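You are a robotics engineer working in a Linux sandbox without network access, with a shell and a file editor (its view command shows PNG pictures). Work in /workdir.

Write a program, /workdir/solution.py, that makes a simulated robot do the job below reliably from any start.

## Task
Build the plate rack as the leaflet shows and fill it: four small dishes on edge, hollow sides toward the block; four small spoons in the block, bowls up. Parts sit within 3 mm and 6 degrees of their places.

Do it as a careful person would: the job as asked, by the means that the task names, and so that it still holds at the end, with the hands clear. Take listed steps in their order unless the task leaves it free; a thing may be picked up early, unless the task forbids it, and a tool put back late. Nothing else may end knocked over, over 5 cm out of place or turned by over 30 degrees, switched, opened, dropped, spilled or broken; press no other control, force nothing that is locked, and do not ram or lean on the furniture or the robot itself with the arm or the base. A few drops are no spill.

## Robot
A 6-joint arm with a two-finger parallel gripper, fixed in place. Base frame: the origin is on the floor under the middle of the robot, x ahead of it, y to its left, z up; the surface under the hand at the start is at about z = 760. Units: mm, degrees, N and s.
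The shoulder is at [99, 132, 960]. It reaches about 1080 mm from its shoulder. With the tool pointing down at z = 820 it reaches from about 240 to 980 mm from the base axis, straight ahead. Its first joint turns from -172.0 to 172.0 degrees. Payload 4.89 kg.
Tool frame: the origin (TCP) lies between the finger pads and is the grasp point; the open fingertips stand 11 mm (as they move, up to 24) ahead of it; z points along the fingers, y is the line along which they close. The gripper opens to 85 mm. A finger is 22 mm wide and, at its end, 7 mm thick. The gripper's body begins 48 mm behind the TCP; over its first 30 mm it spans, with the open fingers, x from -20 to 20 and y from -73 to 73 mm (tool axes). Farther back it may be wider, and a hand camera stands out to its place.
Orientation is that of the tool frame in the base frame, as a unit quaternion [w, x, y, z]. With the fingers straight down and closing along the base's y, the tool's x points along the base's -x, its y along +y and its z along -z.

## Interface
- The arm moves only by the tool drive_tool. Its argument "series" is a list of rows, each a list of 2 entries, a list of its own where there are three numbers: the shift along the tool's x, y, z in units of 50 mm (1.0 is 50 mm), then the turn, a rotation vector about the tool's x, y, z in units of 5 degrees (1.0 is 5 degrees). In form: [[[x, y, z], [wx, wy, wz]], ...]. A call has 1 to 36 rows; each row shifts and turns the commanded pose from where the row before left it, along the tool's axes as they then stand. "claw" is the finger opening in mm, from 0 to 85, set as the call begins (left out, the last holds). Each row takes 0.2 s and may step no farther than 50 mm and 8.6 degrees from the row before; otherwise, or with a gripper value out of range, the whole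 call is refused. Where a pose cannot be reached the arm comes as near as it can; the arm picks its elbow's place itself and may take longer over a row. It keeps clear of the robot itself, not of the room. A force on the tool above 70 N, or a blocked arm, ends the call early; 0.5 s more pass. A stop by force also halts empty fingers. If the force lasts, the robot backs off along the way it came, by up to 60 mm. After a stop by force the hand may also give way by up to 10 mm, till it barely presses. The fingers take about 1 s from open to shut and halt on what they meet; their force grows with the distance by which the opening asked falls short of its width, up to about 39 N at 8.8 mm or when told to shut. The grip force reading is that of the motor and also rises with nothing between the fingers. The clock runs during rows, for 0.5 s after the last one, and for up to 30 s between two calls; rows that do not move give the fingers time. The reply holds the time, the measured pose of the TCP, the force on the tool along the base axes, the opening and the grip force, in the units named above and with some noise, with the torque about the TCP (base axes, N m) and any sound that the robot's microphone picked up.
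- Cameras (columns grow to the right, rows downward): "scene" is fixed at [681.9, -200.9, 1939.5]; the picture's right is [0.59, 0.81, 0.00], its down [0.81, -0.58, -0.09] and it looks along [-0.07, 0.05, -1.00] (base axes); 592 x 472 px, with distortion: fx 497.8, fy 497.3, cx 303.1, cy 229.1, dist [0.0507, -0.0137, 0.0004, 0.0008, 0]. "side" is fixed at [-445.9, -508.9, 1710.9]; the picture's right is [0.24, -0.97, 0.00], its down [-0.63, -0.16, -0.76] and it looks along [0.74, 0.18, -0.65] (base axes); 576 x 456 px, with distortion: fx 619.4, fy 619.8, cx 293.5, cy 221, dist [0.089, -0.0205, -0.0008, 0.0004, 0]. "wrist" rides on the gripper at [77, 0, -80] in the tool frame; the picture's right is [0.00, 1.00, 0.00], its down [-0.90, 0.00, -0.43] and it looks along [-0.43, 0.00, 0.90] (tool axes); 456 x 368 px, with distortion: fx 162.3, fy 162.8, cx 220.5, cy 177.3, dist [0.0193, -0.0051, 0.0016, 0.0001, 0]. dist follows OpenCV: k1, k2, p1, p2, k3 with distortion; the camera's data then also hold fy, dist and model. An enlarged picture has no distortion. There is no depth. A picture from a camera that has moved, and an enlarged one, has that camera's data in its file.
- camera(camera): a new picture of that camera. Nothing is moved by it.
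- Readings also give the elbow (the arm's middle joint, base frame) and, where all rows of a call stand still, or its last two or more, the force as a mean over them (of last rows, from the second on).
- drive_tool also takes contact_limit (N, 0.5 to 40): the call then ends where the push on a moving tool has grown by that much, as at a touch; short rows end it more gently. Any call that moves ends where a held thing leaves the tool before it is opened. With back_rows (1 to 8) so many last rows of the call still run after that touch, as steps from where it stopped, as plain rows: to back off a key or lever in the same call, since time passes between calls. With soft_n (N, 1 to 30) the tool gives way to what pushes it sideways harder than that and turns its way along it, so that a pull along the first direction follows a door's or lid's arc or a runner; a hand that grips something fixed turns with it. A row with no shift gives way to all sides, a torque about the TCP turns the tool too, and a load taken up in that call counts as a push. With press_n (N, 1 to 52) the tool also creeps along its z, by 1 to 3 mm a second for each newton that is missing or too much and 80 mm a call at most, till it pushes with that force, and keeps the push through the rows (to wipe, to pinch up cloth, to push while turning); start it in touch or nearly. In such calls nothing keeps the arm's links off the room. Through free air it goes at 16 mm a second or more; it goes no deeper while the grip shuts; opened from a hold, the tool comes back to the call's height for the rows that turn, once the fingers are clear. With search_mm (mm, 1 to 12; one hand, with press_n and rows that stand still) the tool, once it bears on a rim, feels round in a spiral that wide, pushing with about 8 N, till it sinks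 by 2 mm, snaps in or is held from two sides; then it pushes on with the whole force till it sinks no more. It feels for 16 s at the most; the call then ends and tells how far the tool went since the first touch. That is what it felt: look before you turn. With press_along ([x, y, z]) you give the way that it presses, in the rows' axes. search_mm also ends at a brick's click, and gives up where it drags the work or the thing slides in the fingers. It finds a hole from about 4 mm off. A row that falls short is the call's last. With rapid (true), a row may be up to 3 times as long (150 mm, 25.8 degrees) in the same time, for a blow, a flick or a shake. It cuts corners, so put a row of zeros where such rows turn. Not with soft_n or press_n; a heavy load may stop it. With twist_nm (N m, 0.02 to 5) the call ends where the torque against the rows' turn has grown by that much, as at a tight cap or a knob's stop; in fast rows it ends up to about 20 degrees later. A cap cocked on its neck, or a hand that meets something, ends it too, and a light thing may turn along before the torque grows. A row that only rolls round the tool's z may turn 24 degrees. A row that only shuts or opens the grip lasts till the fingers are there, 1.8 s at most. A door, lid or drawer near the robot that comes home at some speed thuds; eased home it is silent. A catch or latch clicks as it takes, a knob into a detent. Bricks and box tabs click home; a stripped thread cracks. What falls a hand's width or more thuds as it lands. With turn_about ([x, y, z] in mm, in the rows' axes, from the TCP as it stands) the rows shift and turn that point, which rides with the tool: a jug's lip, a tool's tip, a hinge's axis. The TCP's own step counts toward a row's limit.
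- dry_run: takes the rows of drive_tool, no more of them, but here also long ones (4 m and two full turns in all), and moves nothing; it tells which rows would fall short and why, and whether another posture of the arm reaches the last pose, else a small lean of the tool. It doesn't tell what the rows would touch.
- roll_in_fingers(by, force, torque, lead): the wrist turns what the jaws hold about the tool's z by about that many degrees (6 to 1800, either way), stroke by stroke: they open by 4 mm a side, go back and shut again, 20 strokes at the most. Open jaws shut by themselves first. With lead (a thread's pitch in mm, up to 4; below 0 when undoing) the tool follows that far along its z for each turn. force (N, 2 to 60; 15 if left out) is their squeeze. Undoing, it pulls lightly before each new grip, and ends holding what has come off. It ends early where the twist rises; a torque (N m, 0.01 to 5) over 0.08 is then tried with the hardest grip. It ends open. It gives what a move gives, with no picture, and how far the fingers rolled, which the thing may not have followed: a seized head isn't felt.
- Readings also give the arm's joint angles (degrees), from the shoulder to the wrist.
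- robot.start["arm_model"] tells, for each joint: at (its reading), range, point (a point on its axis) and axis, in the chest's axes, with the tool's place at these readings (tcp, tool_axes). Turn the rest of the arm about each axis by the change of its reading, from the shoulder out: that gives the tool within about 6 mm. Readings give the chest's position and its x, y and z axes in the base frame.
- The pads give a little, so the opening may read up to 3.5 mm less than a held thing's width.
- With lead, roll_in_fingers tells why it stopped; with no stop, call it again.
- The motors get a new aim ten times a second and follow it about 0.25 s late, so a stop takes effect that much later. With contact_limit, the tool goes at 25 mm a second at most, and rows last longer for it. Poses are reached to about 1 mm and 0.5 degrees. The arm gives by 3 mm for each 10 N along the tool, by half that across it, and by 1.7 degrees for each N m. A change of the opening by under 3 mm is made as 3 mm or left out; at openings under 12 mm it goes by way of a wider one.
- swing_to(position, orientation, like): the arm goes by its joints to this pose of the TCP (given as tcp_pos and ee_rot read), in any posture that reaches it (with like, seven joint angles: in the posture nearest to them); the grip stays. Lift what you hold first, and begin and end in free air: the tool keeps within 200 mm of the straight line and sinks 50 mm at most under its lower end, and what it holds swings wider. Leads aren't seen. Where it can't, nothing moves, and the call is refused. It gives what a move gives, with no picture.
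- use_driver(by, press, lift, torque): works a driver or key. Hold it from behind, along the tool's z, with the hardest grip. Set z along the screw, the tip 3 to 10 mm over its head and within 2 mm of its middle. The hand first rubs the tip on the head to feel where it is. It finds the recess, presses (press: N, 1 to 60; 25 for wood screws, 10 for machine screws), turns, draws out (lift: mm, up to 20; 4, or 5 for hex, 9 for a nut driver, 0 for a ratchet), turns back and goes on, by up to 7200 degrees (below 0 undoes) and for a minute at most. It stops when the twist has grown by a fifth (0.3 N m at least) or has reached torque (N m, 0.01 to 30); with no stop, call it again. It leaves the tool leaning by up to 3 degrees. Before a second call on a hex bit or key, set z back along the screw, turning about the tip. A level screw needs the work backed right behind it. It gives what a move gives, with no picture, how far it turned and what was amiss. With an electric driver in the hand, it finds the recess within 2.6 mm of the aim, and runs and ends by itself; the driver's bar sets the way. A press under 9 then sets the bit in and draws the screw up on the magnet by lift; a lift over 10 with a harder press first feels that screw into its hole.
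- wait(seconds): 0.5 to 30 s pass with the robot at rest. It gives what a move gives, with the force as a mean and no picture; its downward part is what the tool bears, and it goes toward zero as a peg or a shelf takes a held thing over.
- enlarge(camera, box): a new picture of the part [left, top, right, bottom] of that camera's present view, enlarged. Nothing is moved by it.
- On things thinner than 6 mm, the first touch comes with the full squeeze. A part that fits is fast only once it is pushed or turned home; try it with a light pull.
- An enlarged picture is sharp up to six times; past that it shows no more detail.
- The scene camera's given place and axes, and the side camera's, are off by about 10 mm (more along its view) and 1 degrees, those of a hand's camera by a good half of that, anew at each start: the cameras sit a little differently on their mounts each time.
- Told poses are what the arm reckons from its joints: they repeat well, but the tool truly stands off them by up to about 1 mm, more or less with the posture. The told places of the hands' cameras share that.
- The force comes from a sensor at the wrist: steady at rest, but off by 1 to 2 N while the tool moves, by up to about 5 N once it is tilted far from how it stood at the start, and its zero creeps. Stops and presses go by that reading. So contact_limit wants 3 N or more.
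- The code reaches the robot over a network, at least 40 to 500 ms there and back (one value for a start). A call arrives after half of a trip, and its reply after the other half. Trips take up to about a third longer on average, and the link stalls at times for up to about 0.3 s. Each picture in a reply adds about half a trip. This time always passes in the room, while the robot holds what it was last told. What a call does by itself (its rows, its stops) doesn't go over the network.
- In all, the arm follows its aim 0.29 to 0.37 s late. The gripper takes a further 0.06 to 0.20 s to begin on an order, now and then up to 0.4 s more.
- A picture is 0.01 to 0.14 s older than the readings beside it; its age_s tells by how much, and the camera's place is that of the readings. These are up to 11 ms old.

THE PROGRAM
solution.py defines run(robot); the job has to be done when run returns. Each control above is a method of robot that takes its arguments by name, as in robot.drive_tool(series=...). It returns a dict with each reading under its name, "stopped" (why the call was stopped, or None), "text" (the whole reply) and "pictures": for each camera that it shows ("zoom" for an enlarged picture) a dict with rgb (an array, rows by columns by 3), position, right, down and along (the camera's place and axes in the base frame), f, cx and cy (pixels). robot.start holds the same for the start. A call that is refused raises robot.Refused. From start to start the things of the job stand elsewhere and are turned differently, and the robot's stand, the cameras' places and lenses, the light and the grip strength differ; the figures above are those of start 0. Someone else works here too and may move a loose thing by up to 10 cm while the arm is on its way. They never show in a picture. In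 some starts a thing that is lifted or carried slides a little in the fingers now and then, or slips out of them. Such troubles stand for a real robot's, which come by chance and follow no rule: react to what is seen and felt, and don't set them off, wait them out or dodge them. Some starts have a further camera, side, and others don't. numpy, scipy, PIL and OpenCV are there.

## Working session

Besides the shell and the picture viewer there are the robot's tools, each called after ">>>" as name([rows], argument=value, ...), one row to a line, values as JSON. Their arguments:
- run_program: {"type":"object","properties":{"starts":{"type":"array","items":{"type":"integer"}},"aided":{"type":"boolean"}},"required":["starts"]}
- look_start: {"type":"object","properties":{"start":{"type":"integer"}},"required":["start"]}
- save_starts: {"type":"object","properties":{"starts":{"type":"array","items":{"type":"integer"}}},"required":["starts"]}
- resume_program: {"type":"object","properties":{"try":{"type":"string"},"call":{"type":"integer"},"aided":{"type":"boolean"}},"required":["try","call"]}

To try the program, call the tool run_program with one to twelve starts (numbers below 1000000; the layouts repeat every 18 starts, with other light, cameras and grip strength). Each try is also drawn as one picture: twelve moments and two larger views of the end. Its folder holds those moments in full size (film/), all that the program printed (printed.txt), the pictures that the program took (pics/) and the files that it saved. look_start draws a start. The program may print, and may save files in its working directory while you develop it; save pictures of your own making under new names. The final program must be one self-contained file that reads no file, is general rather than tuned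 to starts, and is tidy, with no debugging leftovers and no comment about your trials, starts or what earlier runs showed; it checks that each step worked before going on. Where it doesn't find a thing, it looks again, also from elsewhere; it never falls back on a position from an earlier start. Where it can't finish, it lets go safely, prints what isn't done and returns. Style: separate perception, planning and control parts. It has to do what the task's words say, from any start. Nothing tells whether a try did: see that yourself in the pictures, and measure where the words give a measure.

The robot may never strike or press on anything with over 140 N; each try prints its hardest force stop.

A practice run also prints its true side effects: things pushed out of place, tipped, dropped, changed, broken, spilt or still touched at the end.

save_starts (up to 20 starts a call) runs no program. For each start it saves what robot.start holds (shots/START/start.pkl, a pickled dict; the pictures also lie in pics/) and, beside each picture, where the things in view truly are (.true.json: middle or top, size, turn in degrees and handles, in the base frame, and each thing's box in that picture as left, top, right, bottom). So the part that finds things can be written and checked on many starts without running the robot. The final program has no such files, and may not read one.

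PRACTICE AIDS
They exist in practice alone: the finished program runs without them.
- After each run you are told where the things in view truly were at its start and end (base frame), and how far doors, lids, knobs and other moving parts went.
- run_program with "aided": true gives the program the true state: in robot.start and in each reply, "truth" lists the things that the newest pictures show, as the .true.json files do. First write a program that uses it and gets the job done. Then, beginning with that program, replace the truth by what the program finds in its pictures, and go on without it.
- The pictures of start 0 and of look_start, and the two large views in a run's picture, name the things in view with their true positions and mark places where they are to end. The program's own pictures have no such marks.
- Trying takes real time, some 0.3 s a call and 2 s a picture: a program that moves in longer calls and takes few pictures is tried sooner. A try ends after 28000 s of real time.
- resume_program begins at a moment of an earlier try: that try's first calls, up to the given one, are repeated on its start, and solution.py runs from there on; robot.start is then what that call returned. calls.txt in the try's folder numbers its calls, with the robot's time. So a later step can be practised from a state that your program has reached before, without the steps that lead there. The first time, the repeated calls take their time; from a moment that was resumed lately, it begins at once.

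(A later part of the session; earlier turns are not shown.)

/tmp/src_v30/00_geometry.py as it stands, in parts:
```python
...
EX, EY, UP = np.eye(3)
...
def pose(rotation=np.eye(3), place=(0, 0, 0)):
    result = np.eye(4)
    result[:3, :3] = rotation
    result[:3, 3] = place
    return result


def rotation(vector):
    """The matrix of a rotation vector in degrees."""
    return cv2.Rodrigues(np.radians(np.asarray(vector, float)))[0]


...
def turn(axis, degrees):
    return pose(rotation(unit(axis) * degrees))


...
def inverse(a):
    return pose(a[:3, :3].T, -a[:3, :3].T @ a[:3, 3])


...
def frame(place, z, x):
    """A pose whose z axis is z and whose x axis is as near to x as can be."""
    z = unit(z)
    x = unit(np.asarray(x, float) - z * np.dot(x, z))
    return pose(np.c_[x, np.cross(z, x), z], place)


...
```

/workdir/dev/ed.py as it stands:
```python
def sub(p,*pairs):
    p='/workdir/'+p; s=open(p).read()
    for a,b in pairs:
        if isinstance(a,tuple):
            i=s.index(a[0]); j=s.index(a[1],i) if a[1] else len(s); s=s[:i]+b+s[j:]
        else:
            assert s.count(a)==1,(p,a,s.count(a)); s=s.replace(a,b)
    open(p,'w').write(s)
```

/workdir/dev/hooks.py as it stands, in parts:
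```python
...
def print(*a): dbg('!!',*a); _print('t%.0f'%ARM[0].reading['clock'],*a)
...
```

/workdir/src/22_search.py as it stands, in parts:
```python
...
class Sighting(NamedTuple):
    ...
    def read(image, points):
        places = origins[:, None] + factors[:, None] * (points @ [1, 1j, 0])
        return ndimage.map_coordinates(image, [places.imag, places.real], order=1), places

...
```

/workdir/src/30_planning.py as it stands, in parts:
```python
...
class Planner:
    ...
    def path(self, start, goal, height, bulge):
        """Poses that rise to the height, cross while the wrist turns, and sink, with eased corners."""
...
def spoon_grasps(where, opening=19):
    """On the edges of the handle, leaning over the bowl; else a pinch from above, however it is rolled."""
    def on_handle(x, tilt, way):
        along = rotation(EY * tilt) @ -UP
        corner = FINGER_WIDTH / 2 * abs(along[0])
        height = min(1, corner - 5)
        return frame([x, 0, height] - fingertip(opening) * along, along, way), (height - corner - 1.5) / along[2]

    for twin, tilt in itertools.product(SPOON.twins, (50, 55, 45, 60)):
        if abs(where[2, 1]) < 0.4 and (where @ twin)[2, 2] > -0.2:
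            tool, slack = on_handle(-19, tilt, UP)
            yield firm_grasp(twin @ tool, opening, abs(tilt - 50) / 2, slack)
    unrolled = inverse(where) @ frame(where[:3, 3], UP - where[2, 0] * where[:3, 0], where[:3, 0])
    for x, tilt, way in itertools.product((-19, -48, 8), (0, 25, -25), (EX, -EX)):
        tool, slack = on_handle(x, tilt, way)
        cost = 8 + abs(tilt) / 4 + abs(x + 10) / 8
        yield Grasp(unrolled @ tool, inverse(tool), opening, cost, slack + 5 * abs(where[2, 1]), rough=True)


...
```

```bash
cd /workdir; cat src/60_build.py; cat dev/hooks.py dev/x4.py dev/mk.sh
```

```text
# ----------------------------------------------------------------------------------------
# The job: building
# ----------------------------------------------------------------------------------------

PATIENCE = 10   # how many mishaps in a row are borne


class Builder:
    """Works through the leaflet's steps."""

    def __init__(self, robot):
        self.arm, self.bench = Arm(robot), Bench()
        self.pilot = Pilot(self.arm, self.bench)
        self.scout = Scout(self.pilot)
        self.plan = self.origin = self.spot = None

    def build(self):
        self.scout.begin()
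        mishaps, fewest, upset = 0, len(PLACES), None
        while self.bench.free_places():
            place = self.bench.next_place()
            try:
                if upset:
                    self.recover(upset, give_back=mishaps % 3 == 0)
                else:
                    self.bring(place)
                upset = None
            except Mishap as mishap:
                print(f'{place.kind.name.capitalize()}: {mishap}.')
                mishaps, upset = mishaps + 1, place.kind
                if self.pilot.load:
                    self.spot = self.arm.tool[:3, 3]
                if mishaps > PATIENCE:
                    raise Mishap(f'a {place.kind.name} could not be set in') from mishap
            if len(self.bench.free_places()) < fewest:
                mishaps, fewest = 0, len(self.bench.free_places())
        self.pilot.rise()

    def bring(self, place):
        if not self.pilot.load:
            self.pick(place)
        if not self.plan.direct:
            self.lay_down()
            self.pick(place, rested=True)
        if not self.plan.direct:
            raise Mishap('no grasp takes it to its place')
        self.deliver(place)
        self.release(place)

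    def holds(self):
        if self.pilot.load is None:
            return False
        least, most = HANDLING[self.pilot.load.kind].width
        return (0.8 if self.plan.grasp.rough else least) < self.arm.opening < most

    def recover(self, kind, give_back):
        """Gets clear, and looks anew at whatever may have changed."""
        arm, pilot = self.arm, self.pilot
        arm.rest()
        if arm.opening < 0.8:
            pilot.load = None
        if not pilot.load and arm.aim[2, 3] < self.bench.table + 300:
            self.let_go(arm.opening + 10)
        pilot.rise()
        self.scout.find_base()
        if pilot.load and (give_back or not self.holds()):
            self.give_back()
        if not pilot.load:
            self.bench.admit(self.scout.review(kind))
            self.scout.survey(kind, self.spot)

    def let_go(self, opening):
        self.arm.grip(min(opening, 85))
        self.pilot.load = None
        self.pilot.withdraw(self.arm.aim @ shift(0, 0, -45))

    def give_back(self):
        """Sets the load down where it was taken, or else on a free spot further along the row."""
        pilot, load, handling = self.pilot, self.pilot.load, HANDLING[self.pilot.load.kind]
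        for aside in sorted(range(-240, 241, 30), key=abs):
            tool = shift(aside * self.bench.leaflet[:3, 0]) @ self.origin
            free = distances(moved_balls(shift(0, 0, 10) @ tool @ load.pose, load.kind.balls), self.bench.things()).min() > 0
            if (free or not aside) and pilot.go(shift(0, 0, handling.lift + 40) @ tool):
                self.spot = tool[:3, 3]
                self.arm.creep(shift(0, 0, -20 if aside else 0) @ tool)
                return self.let_go(max(handling.release, self.arm.opening + 8))
        raise Mishap('no way was found to put it back')

    def pick(self, place, rested=False):
        """Takes a fallen part if there is one, else the nearest that can be taken."""
        bench = self.bench
        for thing in sorted((thing for thing in bench.loose if thing.kind is place.kind), key=lambda thing: (
                bench.doubts(thing), -thing.quality if thing.fallen else apart(thing.pose, bench.base)[0])):
            self.spot = thing.pose[:3, 3]
            if self.scout.inspect(thing):
                for plan in GraspPlanner(self.pilot.kinematics, bench, thing).plans(place, rested)[:8]:
                    if self.pilot.go(thing.pose @ plan.grasp.tool @ shift(0, 0, -40), plan.grasp.opening):
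                        return self.take(thing, plan)
            elif bench.lacks(place.kind):
                raise Mishap('one is not where it was seen')
        raise Mishap('none can be taken')

    def take(self, thing, plan):
        arm, bench, handling, grasp = self.arm, self.bench, HANDLING[thing.kind], plan.grasp
        tool = thing.pose @ grasp.tool
        bench.failed_grasps.append(tool)
        self.scout.confirm(thing)
        near = tool @ shift(0, 0, -fingertip(grasp.opening) - 4)
        arm.move(near, 8)
        arm.settle(near, [[0, 0, fingertip(grasp.opening)]])
        if not arm.creep(tool, grasp.slack):
            raise Mishap('the fingers met something beside it')
        held = shift((inverse(arm.tool) @ tool)[:3, 3] * [1, 0, 1]) @ grasp.held
        self.plan, self.origin = plan, arm.tool
        bench.loose.remove(thing)
        if not thing.fallen:
            bench.vacated.append(thing)
        for opening, motions in [(nip, [shift(0, 0, 15)]) for nip in grasp.nips] + [(0, plan.way_up)]:
            arm.grip(opening)
            if not arm.follow(lines([arm.aim] + [motion @ arm.aim for motion in motions], 5, 3), contact_limit=12):
                raise Mishap('it does not come up')
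        self.pilot.load = Thing(thing.kind, held)
        arm.move(shift(0, 0, handling.lift - 25) @ arm.aim, 15)
        if not self.holds():
            raise Mishap('it is not in the fingers as it should be')
        bench.failed_grasps.pop()
        if not grasp.rough:
            self.scout.check_load()

    def lay_down(self):
        """Lays the load on its rest."""
        load, rest = self.pilot.load, self.bench.base @ self.plan.goal
        for _ in range(2):
            if not self.pilot.go(shift(0, 0, 28) @ rest @ inverse(load.pose)):
                raise Mishap('no way was found to lay it down')
            if not self.plan.grasp.rough:
                self.scout.check_load()
        self.arm.creep(shift(0, 0, -3) @ rest @ inverse(load.pose), push=4)
        self.let_go(self.plan.grasp.opening)
        self.bench.loose.append(Thing(load.kind, rest, FALLEN[load.kind], 1.0))

    def deliver(self, place):
        arm, load, handling, base = self.arm, self.pilot.load, HANDLING[place.kind], self.bench.base

        def carrying(along, up, across=0.0):
            return base @ shift(along, across, up) @ self.plan.goal @ inverse(load.pose)

        along, up = handling.way_in[0]
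        if not self.pilot.go(carrying(along, handling.hover)):
            raise Mishap('no way was found to carry it')
        if place.kind is SPOON:
            base = self.scout.sight_slots()
        else:
            self.scout.follow_base(3 if place.kind is DISH else 0)
            base = self.bench.base
        self.scout.check_load()
        if Planner(self.pilot.kinematics, self.bench.solids()).clearance(carrying(0, 0)) < -15:
            raise Mishap('it sits too far off in the fingers')
        for along, up in handling.way_in:
            if not arm.creep(carrying(along, up), 4):
                raise Mishap('it met something on its way in')
        foot = load.kind.hull(load.pose)
        foot = foot[np.argsort(apply(arm.tool, foot)[:, 2])[:4]]
        for across in (0, 1.5, -1.5, 3, -3) if place.kind is SPOON else (0, 0, 0):
            arm.move(carrying(0, up, across), 6)
            arm.settle(carrying(0, up, across), foot)
            goal = carrying(0, handling.short, across)
            if not arm.creep(goal, handling.slack, handling.push) and handling.search:
                arm.search(handling.search, handling.push)
            if not self.holds():
                raise Mishap('it has left the fingers')
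            if apart(arm.tool, goal)[0] < handling.slack and (place.kind is DISH or self.scout.load_stays(place)):
                return
            arm.move(shift(0, 0, carrying(0, up)[2, 3] - arm.aim[2, 3]) @ arm.aim, 6)
            if handling.search:
                self.scout.follow_base()
                base = self.bench.base
            self.scout.check_load()
        raise Mishap('it does not go in')

    def release(self, place):
        bench = self.bench
        self.let_go(HANDLING[place.kind].release)
        bench.built.append(place)
        self.spot = (bench.base @ place.pose)[:3, 3]
        if HANDLING[place.kind].search:
            self.scout.follow_base()
        filled = len(bench.built)
        self.scout.review(place.kind)
        if len(bench.built) < filled:
            raise Mishap('one is not in its place')
        if not bench.free_places(place.kind):
            bench.loose = [thing for thing in bench.loose if thing.kind is not place.kind]

    def give_up(self):
        """Sets down what is held and takes the hand clear."""
        try:
            self.arm.rest()
            if self.holds():
                self.pilot.rise()
                self.give_back()
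            self.pilot.rise()
        except Mishap as mishap:
            print(f'While clearing up: {mishap}.')


def run(robot):
    builder = Builder(robot)
    try:
        builder.build()
    except Mishap as mishap:
        builder.give_up()
        left = [f'{len(places)} x {places[0].kind.name}' for places in map(builder.bench.free_places, HANDLING) if places]
        print(f'Not done, since {mishap}. Not on the rack: {", ".join(left) or "nothing"}.')


import pickle,sys,time,random,base64,zlib
np.set_printoptions(precision=2,suppress=True,linewidth=170)
U=unit([-1,-1,0]); V=unit([1,-1,0])
STUCK=[]; LOG=[]; DBG=[]; ARM=[None]; CALLS=[0]; CHECKPOINTS=[]; RESUME=None
DROPS={}; DROP=[None]; RNG=random.Random(); ONLY=None; EXTRA=None
KINDS={k.name:k for k in (BASE,LEAFLET,DIVIDER,BLOCK,DISH,SPOON)}; ALL=list(PLACES); SKIP=False; TRUTH={}
def dbg(*a): DBG.append('t%.0f '%(ARM[0].reading['clock'] if ARM[0] else 0)+' '.join(str(x) for x in a))
class Counting:
    def __init__(s,r): s.r=r
    def __getattr__(s,n):
        x=getattr(s.r,n)
        if n in('start','Refused'): return x
        def f(*a,**k):
            CALLS[0]+=1; r=x(*a,**k)
            if n=='enlarge':
                for t in r.get('truth') or []: TRUTH[(t['name'],*(int(c//6) for c in t['centre']))]=t
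            return r
        return f
_look=Camera.look
def look(self,points=None):
    v=_look(self,points); v.clock=self.arm.reading['clock']; v.fits=[]; v.index=len(LOG); v.caller=sys._getframe(1).f_code.co_name; v.caller=sys._getframe(2).f_code.co_name if v.caller=='view_load' else v.caller; LOG.append(v)
    if len(LOG)>25: LOG[-25].__dict__.pop('slopes',None)
    return v
Camera.look=look
_init=Arm.__init__
def init(self,robot): _init(self,robot); ARM[0]=self
Arm.__init__=init
NAMES={id(k.outline):k.name for k in KINDS.values()}
_fit=fit
def fit(views,outline,guess,*a,**k):
    r=_fit(views,outline,guess,*a,**k); who=sys._getframe(1).f_code.co_name
    if who=='<genexpr>': who='inspect'
    if who=='measure': who='inspect'
    elif who=='inspect': who='attempt'
    if who not in('examine','attempt','fit_standing','inspect'):
        for v in views:
            if hasattr(v,'fits') and len(v.fits)<40: v.fits.append((outline,r.pose,r.quality))
        E=inverse(guess)@r.pose
        dbg('  fit',who,NAMES.get(id(outline),len(outline)),[getattr(v,'index','') for v in views],'q%.2f n%d'%(r.quality,r.shown),E[:3,3],rotation_vector(E),*((r.pose[:3,3].round(),'tilt %.0f'%angle_between(r.pose[:3,2],UP)) if who=='inspect' else ()))
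    return r
_stock=Scout.take_stock
def take_stock(self,*a):
    t=time.process_time(); _stock(self,*a)
    for v in LOG: v.__dict__.pop('slopes',None)
    dbg('  stock %.0fs'%(time.process_time()-t),' '.join('%s%s %.2f(%d,%d,%d)'%(x.kind.name[:3],'' if x.lie is LAID_OUT.get(x.kind) else '*',x.quality,*x.pose[:3,3]) for x in self.bench.loose))
Scout.take_stock=take_stock
_cal=calibrate
def calibrate(s,b):
    r=_cal(s,b); E=inverse(HAND_CAMERA)@r[0]; dbg('calibrated',[len(x[2]) for x in s],E[:3,3],rotation_vector(E),'base',r[1][:3,3],'%.2f'%bearing(r[1][:3,0]),'err %.2f'%r[2]); return r
def say(a,t=''):
    r=a.reading; dbg(t,np.array(r['tcp_pos']),'F',r.get('mean force',r['wrist_force']),'w',r['width'],('force' if 'as much as was asked' in (r['stopped'] or '') else (r['stopped'] or '')[:50]),r.get('sound',''))
_follow=Arm.follow
def follow(self,poses,**k):
    if DROP[0] is not None and len(poses)>1 and 'search_mm' not in k and 'claw' not in k:
        lengths=np.cumsum([sum(apart(a,b)) for a,b in zip([self.aim]+poses,poses)]); n=int(np.searchsorted(lengths,DROP[0])); DROP[0]-=lengths[-1]
        if DROP[0]<0:
            DROP[0]=None; _follow(self,poses[:n],**k); p=self.aim[:3,3].round()
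            _follow(self,poses[n:n+4],claw=min(self.opening+9,85)); _follow(self,[self.aim],claw=0); _follow(self,[self.aim])
            self.reading['stopped']='the held thing left the tool (made)'; self.aim=self.tool; print('DROP made at',p); return False
    r=_follow(self,poses,**k)
    if (not r and ('contact_limit' not in k or 'left' in self.reading['stopped']) and 'search_mm' not in k) or self.reading.get('sound'): say(self,'  stop '+str(k))
    return r
Arm.follow=follow
_cf=Arm.can_follow
def can_follow(self,poses):
    r=_cf(self,poses)
    if not r: dbg('dry run refused',poses[-1][:3,3])
    return r
Arm.can_follow=can_follow
_go=Pilot.go
def go(self,goal,*a,**k):
    r=_go(self,goal,*a,**k)
    if not r: dbg('no route',sys._getframe(1).f_code.co_name,goal[:3,3],'%.0f %.0f'%(self.planner.clearance(self.arm.aim,self.extras()),self.planner.clearance(goal,self.extras()))); STUCK.append(([tuple(x) for x in self.bench.solids()],self.arm.aim,goal,self.extras(*a),self.load and (self.load.kind.name,self.load.pose)))
    return r
Pilot.go=go
def save_log():
    pickle.dump(STUCK,open('stuck.pkl','wb')); pickle.dump(CHECKPOINTS,open('checkpoints.pkl','wb'))
    pickle.dump([{k:x for k,x in v.__dict__.items() if k!='slopes'} for v in LOG],open('log.pkl','wb'))
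    open('debug.txt','w').write('\n'.join(DBG)+'\n')
_creep=Arm.creep
def creep(self,goal,*a,**k):
    r=_creep(self,goal,*a,**k); dbg('  creep',r,self.tool[:3,3]-goal[:3,3],'F',self.reading['wrist_force']); return r
Arm.creep=creep
_grip=Arm.grip
def grip(self,o):
    if o>9: DROP[0]=None
    _grip(self,o); say(self,'grip %g'%o)
    if sys._getframe(1).f_code.co_name=='take' and DROP[0] is None and o==0:
        n,p,lo,hi=DROPS.get(TAKEN[0].name,(0,0,0,0))
        if n and RNG.random()<p: DROPS[TAKEN[0].name]=(n-1,p,lo,hi); DROP[0]=RNG.uniform(lo,hi)
Arm.grip=grip
TAKEN=[None]
def pack(t): return (t.kind.name,t.pose,None if t.lie is None else t.lie is LAID_OUT.get(t.kind),t.quality)
def unpack(x): k=KINDS[x[0]]; return Thing(k,x[1],None if x[2] is None else (LAID_OUT if x[2] else FALLEN)[k],x[3])
def checkpoint(b,what):
    e=b.bench
    CHECKPOINTS.append(dict(call=CALLS[0],what=what,clock=b.arm.reading['clock'],kin={k:([tuple(s) for s in x] if k=='stand' else x) for k,x in b.pilot.kinematics.__dict__.items()},mount=b.scout.camera.mount,
        table=e.table,base=e.base,leaflet=e.leaflet,built=[ALL.index(p) for p in e.built],loose=[pack(t) for t in e.loose],vacated=[pack(t) for t in e.vacated],row=list(e.row),
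        phantoms=[pack(t) for t in e.phantoms],failed=list(e.failed_grasps),load=b.pilot.load and pack(b.pilot.load),origin=b.origin,spot=b.spot,plan=b.plan and (b.plan.merit,tuple(b.plan.grasp),*b.plan[2:])))
    return '#%d'%(len(CHECKPOINTS)-1)
for _n in ('pick','take','lay_down','deliver','release','recover'):
    def _wrap(f,n):
        def g(self,*a,**k):
            if n=='take': TAKEN[0]=a[0].kind
            dbg('==',n,getattr(a[0],'kind',a[0]).name if a else '','w',self.arm.opening,checkpoint(self,n) if n in('pick','recover') else '',
                *(('merit %.0f'%a[1].merit,'direct' if a[1].direct else 'rest %s'%a[1].goal[:2,3].round(),'z',a[1].grasp.tool[:3,2],'at',a[1].grasp.tool[:3,3].round()) if n=='take' else ()))
            r=f(self,*a,**k)
            if n=='release' and EXTRA: EXTRA(self,*a)
            return r
        return g
    setattr(Builder,_n,_wrap(getattr(Builder,_n),_n))
def restore(b,c):
    e=b.bench; e.table,e.base,e.leaflet,e.row,e.failed_grasps=c['table'],c['base'],c['leaflet'],c['row'],c['failed']
    e.built=[ALL[i] for i in c['built']]; e.loose=[unpack(x) for x in c['loose']]; e.phantoms=[unpack(x) for x in c['phantoms']]; e.vacated=[unpack(x) for x in c['vacated']]
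    b.scout.camera.mount=c['mount']; b.pilot.load=c['load'] and unpack(c['load']); b.origin=c['origin']; b.spot=c['spot']; b.plan=c['plan'] and Plan(c['plan'][0],Grasp(*c['plan'][1]),*c['plan'][2:])
_run=run
def run(robot):
    RNG.seed(str(robot.start['tcp_pos'])+str(DROPS))
    if RESUME:
        c=pickle.loads(zlib.decompress(base64.b64decode(RESUME))); CALLS[0]=c['call']
        def kin(self,start): self.__dict__.update(c['kin']); self.stand=[Solid(*s) for s in self.stand]
        Kinematics.__init__=kin; Scout.begin=lambda self:None
        _b=Builder.build; _r=Builder.bring; todo=[c['what']=='recover']
        def build(self): restore(self,c); _b(self)
        def bring(self,place):
            if todo[0]: todo[0]=False; raise Mishap('resumed')
            _r(self,place)
        Builder.build=build; Builder.bring=bring
    if ONLY: PLACES[:]=[p for p in PLACES if p.kind.name in ONLY]
    if SKIP:
        _c=Builder.build
        def build2(self):
            while True:
                try: return _c(self)
                except Mishap as m:
                    if 'could not be set' not in str(m) or 'divider' in str(m) or 'block' in str(m): raise
                    print('SKIP',m); self.give_up(); self.pilot.load=None; PLACES.remove(self.bench.next_place()); Scout.begin=lambda self:None
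        Builder.build=build2
    try: _run(Counting(robot))
    finally: save_log()
_fl=fit_held
def fit_held(view,kind,where,play):
    r=_fl(view,kind,where,play); E=inverse(where)@r.pose; p=apply(inverse(where)@view.tool,[0,0,18]); dbg('  load [%d] q%.2f'%(view.index,r.quality),apply(E,p)-p,rotation_vector(E))
    view.fits[:]=[(held_outline(kind,apply(inverse(r.pose),view.eye[:3,3])),r.pose,r.quality)]; return r
_search=Arm.search
def search(self,*a): p=self.tool[:3,3]; _search(self,*a); dbg('  search',self.tool[:3,3]-p)
Arm.search=search
_print=print
def print(*a): dbg('!!',*a); _print('t%.0f'%ARM[0].reading['clock'],*a)
_stands=fit_standing; QS=[]
def fit_standing(views,place,base):
    r=_stands(views,place,base); QS.append(r); return r
_review=Scout.review
def review(self,kind):
    n=len(LOG); was=''.join('x' if p in self.bench.built else '-' for p in PLACES if p.kind is kind); del QS[:]; r=_review(self,kind)
    dbg('  review',kind.name,list(range(n,len(LOG))),was,*['%.2f'%q.quality for q in QS])
    for v in LOG[n:]: v.fits[:]=[(kind.outline,q.pose,q.quality) for q in QS]
    return r
Scout.review=review
_measure=measure
def measure(views,thing):
    r=_measure(views,thing); E=inverse(thing.pose)@r.pose
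    for v in views: v.fits[:]=[(thing.kind.outline,r.pose,r.quality)]
    dbg('  fit inspect',thing.kind.name+'*'*thing.fallen,[v.index for v in views],'q%.2f n%d'%(r.quality,r.shown),E[:3,3].round(),rotation_vector(E).round(),r.pose[:3,3].round(),'tilt %.0f'%angle_between(r.pose[:3,2],UP)); return r
_survey=Scout.survey
def survey(self,upset=None,spot=None):
    TRUTH.clear(); _survey(self,upset,spot)
    if upset and TRUTH:
        known=[p.points.mean(0) for p in self.bench.rack() if p.kind is upset]
        dbg('  truth',' '.join('(%d,%d,%d) tilt %d'%(*t['centre'],t['tilt']) for t in TRUTH.values() if t['name'] in('wire divider','spoon block','small steel dish','small steel spoon') and t['name'].endswith(upset.name) and all(np.hypot(*(k-t['centre'])[:2])>14 for k in known)))
Scout.survey=survey

DROPS={'divider':(2,0.3,15,420),'block':(1,0.35,15,300),'dish':(2,0.5,10,520),'spoon':(2,0.5,10,480)}; SKIP=True; PATIENCE=3
#!/bin/bash
# dev/mk.sh experiment.py : all of src, hooks, then the experiment's run()
cd /workdir
(cat src/[0-9]*.py dev/hooks.py; cat $1) > solution.py && python3 -c "import solution"
```

```bash
cd /workdir; python3 - <<'E'
import sys; sys.path.insert(0,'dev')
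from ed import sub
sub('src/30_planning.py',("unrolled = inverse(where) @ frame(where[:3, 3], UP - where[2, 0] * where[:3, 0], where[:3, 0])","unrolled = turn(EX, np.degrees(np.arctan2(-where[2, 1], where[2, 2])))"))
E
python3 - <<'E'
import numpy as np
exec(open('/workdir/src/00_geometry.py').read())
for i in range(3):
    where=pose(rotation(np.random.randn(3)*60))
    a=inverse(where) @ frame(where[:3, 3], UP - where[2, 0] * where[:3, 0], where[:3, 0])
    b=turn(EX, np.degrees(np.arctan2(-where[2, 1], where[2, 2])))
    print(np.abs(a-b).max())
E
dev/mk.sh dev/x4.py; ls
```

```text
2.469871851221054e-15
3.260240668541569e-16
1.53582701803651e-16
dev
mont.py
pics
runs
shots
solution.py
src
start0
tab.py
```

>>> run_program(starts=[22,29,30,32,34,35,36,37], aided=true)

```text
start 22: the program ran to its end; ended at 627 s after 419 calls; force stops 0; side effects: none; picture: runs/032_start22/film.png
truly, at the start (base frame, mm): plate rack base middle [650.0, -340.0, 776.0], turned -135.0 degrees; wire divider middle [500.0, -490.0, 833.0], turned -135.0 degrees; wire divider middle [477.0, -513.0, 833.0], turned -135.0 degrees; wire divider middle [454.0, -536.0, 833.0], turned -135.0 degrees; wire divider middle [432.0, -558.0, 833.0], turned -135.0 degrees; wire divider middle [409.0, -581.0, 833.0], turned -135.0 degrees; small steel dish middle [926.0, 21.0, 777.0], turned 43.0 degrees; small steel dish middle [804.0, -92.0, 777.0], turned 43.0 degrees; small steel dish middle [1085.0, -74.0, 777.0], turned -145.0 degrees; small steel dish middle [957.0, -231.0, 777.0], turned 52.0 degrees; spoon block middle [491.0, -296.0, 790.0], turned 101.0 degrees; small steel spoon middle [353.0, -570.0, 778.0], turned -135.0 degrees; small steel spoon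 middle [331.0, -593.0, 778.0], turned -135.0 degrees; small steel spoon middle [308.0, -615.0, 778.0], turned -135.0 degrees; small steel spoon middle [286.0, -638.0, 778.0], turned -135.0 degrees
truly, at the end (base frame, mm): plate rack base middle [658.0, -348.0, 776.0], turned -136.0 degrees; wire divider middle [750.0, -259.0, 831.0], turned -136.0 degrees; wire divider middle [646.0, -276.0, 786.0], turned -46.0 degrees; wire divider middle [454.0, -536.0, 833.0], turned -135.0 degrees; wire divider middle [432.0, -558.0, 833.0], turned -135.0 degrees; wire divider middle [409.0, -581.0, 833.0], turned -135.0 degrees; small steel dish middle [921.0, 18.0, 777.0], turned 51.0 degrees; small steel dish middle [808.0, -89.0, 777.0], turned 45.0 degrees; small steel dish middle [1090.0, -75.0, 777.0], turned -147.0 degrees; small steel dish middle [957.0, -231.0, 777.0], turned 52.0 degrees; spoon block middle [491.0, -296.0, 790.0], turned 101.0 degrees; small steel spoon middle [353.0, -570.0, 778.0], turned -135.0 degrees; small steel spoon middle [331.0, -593.0, 778.0], turned -135.0 degrees; small steel spoon middle [308.0, -615.0, 778.0], turned -135.0 degrees; small steel spoon middle [286.0, -638.0, 778.0], turned -135.0 degrees; plate rack leaflet middle [732.0, -520.0, 893.0], turned -135.0 degrees
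t235 DROP made at [ 698. -293.  952.]
t235 Divider: the arm was stopped: the held thing left the tool (made).
t412 Divider: no grasp takes it to its place.
t423 DROP made at [ 690. -227. 1094.]
t423 Divider: the arm was stopped: the held thing left the tool (made).
t603 Divider: no grasp takes it to its place.
t627 Not done, since a divider could not be set in. Not on the rack: 4 x divider, 1 x block, 4 x dish, 4 x spoon.

start 29: the program ran to its end; ended at 971 s after 575 calls; force stops 0; side effects: none; picture: runs/032_start29/film.png
truly, at the start (base frame, mm): plate rack base middle [613.0, -225.0, 776.0], turned -136.0 degrees; wire divider middle [464.0, -384.0, 833.0], turned -135.0 degrees; wire divider middle [442.0, -407.0, 833.0], turned -135.0 degrees; wire divider middle [419.0, -429.0, 833.0], turned -135.0 degrees; wire divider middle [396.0, -452.0, 833.0], turned -135.0 degrees; wire divider middle [374.0, -475.0, 833.0], turned -135.0 degrees; small steel dish middle [876.0, 110.0, 777.0], turned 46.0 degrees; small steel dish middle [762.0, -11.0, 777.0], turned 46.0 degrees; small steel dish middle [1046.0, 17.0, 777.0], turned 62.0 degrees; small steel dish middle [923.0, -149.0, 777.0], turned 174.0 degrees; spoon block middle [404.0, -267.0, 797.0], turned 132.0 degrees; small steel spoon middle [318.0, -464.0, 778.0], turned -135.0 degrees; small steel spoon middle [296.0, -487.0, 778.0], turned -135.0 degrees; small steel spoon middle [273.0, -509.0, 778.0], turned -135.0 degrees; small steel spoon middle [250.0, -532.0, 778.0], turned -135.0 degrees; large blue board middle [879.0, -8.0, 764.0], turned -134.0 degrees
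truly, at the end (base frame, mm): plate rack base middle [619.0, -228.0, 776.0], turned -136.0 degrees; wire divider middle [709.0, -142.0, 831.0], turned -136.0 degrees; wire divider middle [608.0, -159.0, 787.0], turned -46.0 degrees; wire divider middle [417.0, -431.0, 833.0], turned -135.0 degrees; wire divider middle [396.0, -453.0, 833.0], turned -135.0 degrees; wire divider middle [373.0, -475.0, 833.0], turned -135.0 degrees; small steel dish middle [876.0, 110.0, 777.0], turned 46.0 degrees; small steel dish middle [762.0, -11.0, 777.0], turned 46.0 degrees; small steel dish middle [1046.0, 17.0, 777.0], turned 62.0 degrees; small steel dish middle [923.0, -149.0, 777.0], turned 174.0 degrees; spoon block middle [404.0, -267.0, 797.0], turned 132.0 degrees; small steel spoon middle [318.0, -464.0, 778.0], turned -135.0 degrees; small steel spoon middle [296.0, -487.0, 778.0], turned -135.0 degrees; small steel spoon middle [273.0, -509.0, 778.0], turned -135.0 degrees; small steel spoon middle [250.0, -532.0, 778.0], turned -135.0 degrees; plate rack leaflet middle [696.0, -413.0, 893.0], turned -135.0 degrees
t257 DROP made at [ 491. -358.  935.]
t257 Divider: the arm was stopped: the held thing left the tool (made).
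t476 Divider: no grasp takes it to its place.
t486 DROP made at [ 578. -216.  966.]
t711 Divider: no grasp takes it to its place.
t945 Divider: no grasp takes it to its place.
t970 Not done, since a divider could not be set in. Not on the rack: 4 x divider, 1 x block, 4 x dish, 4 x spoon.

start 30: the program ran to its end; ended at 767 s after 461 calls; force stops 0; side effects: none; picture: runs/032_start30/film.png
truly, at the start (base frame, mm): plate rack base middle [452.0, -272.0, 776.0], turned -130.0 degrees; wire divider middle [323.0, -455.0, 833.0], turned -135.0 degrees; wire divider middle [300.0, -478.0, 833.0], turned -135.0 degrees; wire divider middle [278.0, -500.0, 833.0], turned -135.0 degrees; wire divider middle [255.0, -523.0, 833.0], turned -135.0 degrees; wire divider middle [232.0, -545.0, 833.0], turned -135.0 degrees; small steel dish middle [767.0, 39.0, 777.0], turned 44.0 degrees; small steel dish middle [647.0, -76.0, 777.0], turned 44.0 degrees; small steel dish middle [890.0, -91.0, 777.0], turned 44.0 degrees; small steel dish middle [762.0, -195.0, 777.0], turned 44.0 degrees; spoon block middle [216.0, -383.0, 798.0], turned -36.0 degrees; small steel spoon middle [177.0, -535.0, 778.0], turned -135.0 degrees; small steel spoon middle [154.0, -557.0, 778.0], turned -135.0 degrees; small steel spoon middle [132.0, -580.0, 778.0], turned -135.0 degrees; small steel spoon middle [109.0, -603.0, 778.0], turned -135.0 degrees; large blue board middle [765.0, -78.0, 764.0], turned -136.0 degrees
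truly, at the end (base frame, mm): plate rack base middle [452.0, -272.0, 776.0], turned -130.0 degrees; wire divider middle [535.0, -174.0, 832.0], turned -130.0 degrees; wire divider middle [520.0, -221.0, 812.0], turned -162.0 degrees; wire divider middle [277.0, -501.0, 833.0], turned -135.0 degrees; wire divider middle [254.0, -523.0, 833.0], turned -135.0 degrees; wire divider middle [232.0, -546.0, 833.0], turned -135.0 degrees; small steel dish middle [767.0, 39.0, 777.0], turned 44.0 degrees; small steel dish middle [647.0, -76.0, 777.0], turned 44.0 degrees; small steel dish middle [890.0, -91.0, 777.0], turned 44.0 degrees; small steel dish middle [762.0, -195.0, 777.0], turned 44.0 degrees; spoon block middle [216.0, -383.0, 798.0], turned -36.0 degrees; small steel spoon middle [177.0, -535.0, 778.0], turned -135.0 degrees; small steel spoon middle [154.0, -557.0, 778.0], turned -135.0 degrees; small steel spoon middle [132.0, -580.0, 778.0], turned -135.0 degrees; small steel spoon middle [109.0, -603.0, 778.0], turned -135.0 degrees; large blue board middle [765.0, -78.0, 764.0], turned -136.0 degrees
t247 DROP made at [ 325. -453.  938.]
t247 Divider: the arm was stopped: the held thing left the tool (made).
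t452 Divider: the fingers met something beside it.
t584 Divider: it is no longer where it was seen.
t761 Divider: the base has moved.
t766 Not done, since a divider could not be set in. Not on the rack: 4 x divider, 1 x block, 4 x dish, 4 x spoon.

start 32: the program ran to its end; ended at 690 s after 401 calls; force stops 0; side effects: none; picture: runs/032_start32/film.png
truly, at the start (base frame, mm): plate rack base middle [571.0, -263.0, 776.0], turned -138.0 degrees; wire divider middle [429.0, -420.0, 833.0], turned -135.0 degrees; wire divider middle [406.0, -442.0, 833.0], turned -135.0 degrees; wire divider middle [384.0, -465.0, 833.0], turned -135.0 degrees; wire divider middle [361.0, -487.0, 833.0], turned -135.0 degrees; wire divider middle [338.0, -510.0, 833.0], turned -135.0 degrees; small steel dish middle [825.0, 89.0, 777.0], turned 49.0 degrees; small steel dish middle [717.0, -37.0, 777.0], turned 49.0 degrees; small steel dish middle [1008.0, 22.0, 777.0], turned -136.0 degrees; small steel dish middle [843.0, -145.0, 777.0], turned 49.0 degrees; spoon block middle [332.0, -323.0, 798.0], turned -40.0 degrees; small steel spoon middle [283.0, -499.0, 778.0], turned -135.0 degrees; small steel spoon middle [260.0, -522.0, 778.0], turned -135.0 degrees; small steel spoon middle [238.0, -545.0, 778.0], turned -135.0 degrees; small steel spoon middle [215.0, -567.0, 778.0], turned -135.0 degrees; small blue board middle [315.0, -477.0, 771.0], turned -135.0 degrees
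truly, at the end (base frame, mm): plate rack base middle [571.0, -263.0, 776.0], turned -138.0 degrees; wire divider middle [663.0, -181.0, 831.0], turned -138.0 degrees; wire divider middle [405.0, -444.0, 833.0], turned -135.0 degrees; wire divider middle [383.0, -466.0, 833.0], turned -135.0 degrees; wire divider middle [360.0, -488.0, 833.0], turned -135.0 degrees; wire divider middle [337.0, -511.0, 833.0], turned -135.0 degrees; small steel dish middle [825.0, 89.0, 777.0], turned 49.0 degrees; small steel dish middle [717.0, -37.0, 777.0], turned 49.0 degrees; small steel dish middle [1008.0, 22.0, 777.0], turned -136.0 degrees; small steel dish middle [843.0, -145.0, 777.0], turned 49.0 degrees; spoon block middle [332.0, -323.0, 798.0], turned -40.0 degrees; small steel spoon middle [283.0, -499.0, 778.0], turned -135.0 degrees; small steel spoon middle [260.0, -522.0, 778.0], turned -135.0 degrees; small steel spoon middle [238.0, -545.0, 778.0], turned -135.0 degrees; small steel spoon middle [215.0, -567.0, 778.0], turned -135.0 degrees; large blue board middle [834.0, -28.0, 764.0], turned -131.0 degrees
t241 DROP made at [ 489. -360.  955.]
t241 Divider: the arm was stopped: the held thing left the tool (made).
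t480 Divider: no grasp takes it to its place.
t493 DROP made at [ 506. -339. 1106.]
t493 Divider: the arm was stopped: the held thing left the tool (made).
t684 Divider: the base has moved.
t690 Not done, since a divider could not be set in. Not on the rack: 4 x divider, 1 x block, 4 x dish, 4 x spoon.

start 34: the program ran to its end; ended at 134 s after 106 calls; force stops 0; side effects: none; picture: runs/032_start34/film.png
truly, at the start (base frame, mm): plate rack base middle [625.0, -332.0, 776.0], turned -134.0 degrees; wire divider middle [500.0, -490.0, 833.0], turned -135.0 degrees; wire divider middle [477.0, -513.0, 833.0], turned -135.0 degrees; wire divider middle [454.0, -536.0, 833.0], turned -135.0 degrees; wire divider middle [432.0, -558.0, 833.0], turned -135.0 degrees; wire divider middle [409.0, -581.0, 833.0], turned -135.0 degrees; small steel dish middle [928.0, 7.0, 777.0], turned 37.0 degrees; small steel dish middle [795.0, -93.0, 777.0], turned 37.0 degrees; small steel dish middle [1028.0, -126.0, 777.0], turned 37.0 degrees; small steel dish middle [954.0, -294.0, 775.0], turned -147.0 degrees; spoon block middle [373.0, -443.0, 798.0], turned -45.0 degrees; small steel spoon middle [354.0, -570.0, 778.0], turned -135.0 degrees; small steel spoon middle [331.0, -593.0, 778.0], turned -135.0 degrees; small steel spoon middle [308.0, -615.0, 778.0], turned -135.0 degrees; small steel spoon middle [286.0, -638.0, 778.0], turned -135.0 degrees; small blue board middle [385.0, -548.0, 771.0], turned -135.0 degrees
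truly, at the end (base frame, mm): plate rack base middle [625.0, -332.0, 776.0], turned -134.0 degrees; wire divider middle [500.0, -490.0, 833.0], turned -135.0 degrees; wire divider middle [477.0, -513.0, 833.0], turned -135.0 degrees; wire divider middle [454.0, -536.0, 833.0], turned -135.0 degrees; wire divider middle [432.0, -558.0, 833.0], turned -135.0 degrees; wire divider middle [409.0, -581.0, 833.0], turned -135.0 degrees; small steel dish middle [928.0, 7.0, 777.0], turned 37.0 degrees; small steel dish middle [795.0, -93.0, 777.0], turned 37.0 degrees; small steel dish middle [1028.0, -126.0, 777.0], turned 37.0 degrees; small steel dish middle [954.0, -294.0, 775.0], turned -147.0 degrees; spoon block middle [373.0, -443.0, 798.0], turned -45.0 degrees; small steel spoon middle [354.0, -570.0, 778.0], turned -135.0 degrees; small steel spoon middle [331.0, -593.0, 778.0], turned -135.0 degrees; small steel spoon middle [308.0, -615.0, 778.0], turned -135.0 degrees; small steel spoon middle [286.0, -638.0, 778.0], turned -135.0 degrees
t134 Not done, since the leaflet was not found. Not on the rack: 5 x divider, 1 x block, 4 x dish, 4 x spoon.

start 35: the program ran to its end; ended at 690 s after 480 calls; force stops 0; side effects: none; picture: runs/032_start35/film.png
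truly, at the start (base frame, mm): plate rack base middle [538.0, -295.0, 776.0], turned -133.0 degrees; wire divider middle [394.0, -455.0, 833.0], turned -135.0 degrees; wire divider middle [371.0, -478.0, 833.0], turned -135.0 degrees; wire divider middle [348.0, -500.0, 833.0], turned -135.0 degrees; wire divider middle [326.0, -523.0, 833.0], turned -135.0 degrees; wire divider middle [303.0, -545.0, 833.0], turned -135.0 degrees; small steel dish middle [799.0, 35.0, 777.0], turned 46.0 degrees; small steel dish middle [685.0, -85.0, 777.0], turned 46.0 degrees; small steel dish middle [1003.0, -38.0, 776.0], turned -98.0 degrees; small steel dish middle [805.0, -200.0, 777.0], turned 46.0 degrees; spoon block middle [266.0, -408.0, 798.0], turned -45.0 degrees; small steel spoon middle [247.0, -535.0, 778.0], turned -135.0 degrees; small steel spoon middle [225.0, -557.0, 778.0], turned -135.0 degrees; small steel spoon middle [202.0, -580.0, 778.0], turned -135.0 degrees; small steel spoon middle [180.0, -603.0, 778.0], turned -135.0 degrees
truly, at the end (base frame, mm): plate rack base middle [539.0, -295.0, 776.0], turned -133.0 degrees; wire divider middle [625.0, -204.0, 831.0], turned -133.0 degrees; wire divider middle [489.0, -277.0, 788.0], turned -43.0 degrees; wire divider middle [348.0, -501.0, 833.0], turned -135.0 degrees; wire divider middle [325.0, -523.0, 833.0], turned -135.0 degrees; wire divider middle [303.0, -546.0, 833.0], turned -135.0 degrees; small steel dish middle [799.0, 35.0, 777.0], turned 46.0 degrees; small steel dish middle [685.0, -85.0, 777.0], turned 46.0 degrees; small steel dish middle [1003.0, -38.0, 776.0], turned -98.0 degrees; small steel dish middle [805.0, -200.0, 777.0], turned 46.0 degrees; spoon block middle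 [266.0, -408.0, 798.0], turned -45.0 degrees; small steel spoon middle [247.0, -535.0, 778.0], turned -135.0 degrees; small steel spoon middle [225.0, -557.0, 778.0], turned -135.0 degrees; small steel spoon middle [202.0, -580.0, 778.0], turned -135.0 degrees; small steel spoon middle [180.0, -603.0, 778.0], turned -135.0 degrees; plate rack leaflet middle [632.0, -482.0, 893.0], turned -135.0 degrees
t228 DROP made at [ 502. -337.  955.]
t228 Divider: the arm was stopped: the held thing left the tool (made).
t404 Divider: no grasp takes it to its place.
t482 Divider: no grasp takes it to its place.
t669 Divider: no grasp takes it to its place.
t690 Not done, since a divider could not be set in. Not on the rack: 4 x divider, 1 x block, 4 x dish, 4 x spoon.

start 36: the program ran to its end; ended at 1378 s after 679 calls; force stops 0; side effects: none; picture: runs/032_start36/film.png
truly, at the start (base frame, mm): plate rack base middle [606.0, -216.0, 776.0], turned -132.0 degrees; wire divider middle [464.0, -384.0, 833.0], turned -135.0 degrees; wire divider middle [442.0, -407.0, 833.0], turned -135.0 degrees; wire divider middle [419.0, -430.0, 833.0], turned -135.0 degrees; wire divider middle [396.0, -452.0, 833.0], turned -135.0 degrees; wire divider middle [374.0, -475.0, 833.0], turned -135.0 degrees; small steel dish middle [868.0, 112.0, 777.0], turned 47.0 degrees; small steel dish middle [755.0, -10.0, 777.0], turned 47.0 degrees; small steel dish middle [1042.0, 26.0, 777.0], turned 57.0 degrees; small steel dish middle [877.0, -123.0, 777.0], turned 47.0 degrees; spoon block middle [386.0, -321.0, 798.0], turned -48.0 degrees; small steel spoon middle [318.0, -464.0, 778.0], turned -135.0 degrees; small steel spoon middle [296.0, -487.0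, 778.0], turned -135.0 degrees; small steel spoon middle [273.0, -509.0, 778.0], turned -135.0 degrees; small steel spoon middle [250.0, -532.0, 778.0], turned -135.0 degrees; small blue board middle [350.0, -442.0, 771.0], turned -135.0 degrees
truly, at the end (base frame, mm): plate rack base middle [607.0, -216.0, 776.0], turned -132.0 degrees; wire divider middle [690.0, -123.0, 831.0], turned -132.0 degrees; wire divider middle [670.0, -146.0, 831.0], turned -132.0 degrees; wire divider middle [439.0, -410.0, 833.0], turned -135.0 degrees; wire divider middle [398.0, -451.0, 822.0], turned -135.0 degrees; wire divider middle [364.0, -484.0, 833.0], turned -135.0 degrees; small steel dish middle [868.0, 112.0, 777.0], turned 47.0 degrees; small steel dish middle [755.0, -10.0, 777.0], turned 47.0 degrees; small steel dish middle [1042.0, 26.0, 777.0], turned 57.0 degrees; small steel dish middle [877.0, -123.0, 777.0], turned 47.0 degrees; spoon block middle [380.0, -328.0, 798.0], turned -48.0 degrees; small steel spoon middle [312.0, -470.0, 778.0], turned -135.0 degrees; small steel spoon middle [289.0, -492.0, 778.0], turned -135.0 degrees; small steel spoon middle [266.0, -515.0, 778.0], turned -135.0 degrees; small steel spoon middle [243.0, -537.0, 778.0], turned -135.0 degrees; small blue board middle [343.0, -449.0, 771.0], turned -135.0 degrees
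t302 DROP made at [ 454. -394.  971.]
t302 Divider: the arm was stopped: the held thing left the tool (made).
t496 DROP made at [ 434. -412. 1033.]
t496 Divider: the arm was stopped: the held thing left the tool (made).
t786 Divider: it is no longer where it was seen.
t974 Divider: it is no longer where it was seen.
t1153 Divider: it is no longer where it was seen.
t1349 Divider: no way was found to carry it.
t1378 Not done, since a divider could not be set in. Not on the rack: 3 x divider, 1 x block, 4 x dish, 4 x spoon.

start 37: the program ran to its end; ended at 2422 s after 1559 calls; force stops 0; side effects: none; picture: runs/032_start37/film.png
truly, at the start (base frame, mm): plate rack base middle [533.0, -216.0, 776.0], turned -138.0 degrees; wire divider middle [394.0, -384.0, 833.0], turned -135.0 degrees; wire divider middle [371.0, -407.0, 833.0], turned -135.0 degrees; wire divider middle [348.0, -430.0, 833.0], turned -135.0 degrees; wire divider middle [326.0, -452.0, 833.0], turned -135.0 degrees; wire divider middle [303.0, -475.0, 833.0], turned -135.0 degrees; small steel dish middle [800.0, 118.0, 777.0], turned 54.0 degrees; small steel dish middle [702.0, -15.0, 777.0], turned 54.0 degrees; small steel dish middle [995.0, 7.0, 777.0], turned 132.0 degrees; small steel dish middle [836.0, -114.0, 777.0], turned 54.0 degrees; spoon block middle [267.0, -337.0, 798.0], turned -45.0 degrees; small steel spoon middle [247.0, -464.0, 778.0], turned -135.0 degrees; small steel spoon middle [225.0, -487.0, 778.0], turned -135.0 degrees; small steel spoon middle [202.0, -509.0, 778.0], turned -135.0 degrees; small steel spoon middle [180.0, -532.0, 778.0], turned -135.0 degrees; plate rack leaflet middle [625.0, -414.0, 893.0], turned -135.0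 degrees
truly, at the end (base frame, mm): plate rack base middle [533.0, -216.0, 776.0], turned -138.0 degrees; wire divider middle [629.0, -131.0, 831.0], turned -138.0 degrees; wire divider middle [607.0, -151.0, 831.0], turned -138.0 degrees; wire divider middle [584.0, -171.0, 831.0], turned 42.0 degrees; wire divider middle [562.0, -191.0, 831.0], turned -138.0 degrees; wire divider middle [537.0, -213.0, 831.0], turned -139.0 degrees; small steel dish middle [597.0, -157.0, 850.0], turned -46.0 degrees; small steel dish middle [553.0, -198.0, 849.0], turned -45.0 degrees; small steel dish middle [622.0, -141.0, 850.0], turned 0.0 degrees; small steel dish middle [574.0, -176.0, 850.0], turned -36.0 degrees; spoon block middle [466.0, -276.0, 810.0], turned 42.0 degrees; small steel spoon middle [441.0, -354.0, 762.0], turned -137.0 degrees; small steel spoon middle [438.0, -242.0, 864.0], turned 42.0 degrees; small steel spoon middle [477.0, -289.0, 864.0], turned -139.0 degrees; small steel spoon middle [457.0, -266.0, 864.0], turned -139.0 degrees; plate rack leaflet middle [625.0, -414.0, 893.0], turned -135.0 degrees
t305 DROP made at [ 490. -276.  954.]
t305 Divider: the arm was stopped: the held thing left the tool (made).
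t982 DROP made at [777. 190. 919.]
t982 Dish: the arm was stopped: the held thing left the tool (made).
t1320 DROP made at [ 329. -409.  938.]
t1320 Spoon: the arm was stopped: the held thing left the tool (made).
t1473 DROP made at [ 396. -268.  937.]
t1473 Spoon: the arm was stopped: the held thing left the tool (made).
t1645 Spoon: it is not in the fingers as it should be.
t1789 Spoon: the arm was stopped: stopped in row 7: the held thing left the tool; the commanded pose is now the measured one.
t1789 SKIP a spoon could not be set in
t2064 Spoon: none can be taken.
t2199 Spoon: it is no longer where it was seen.
```

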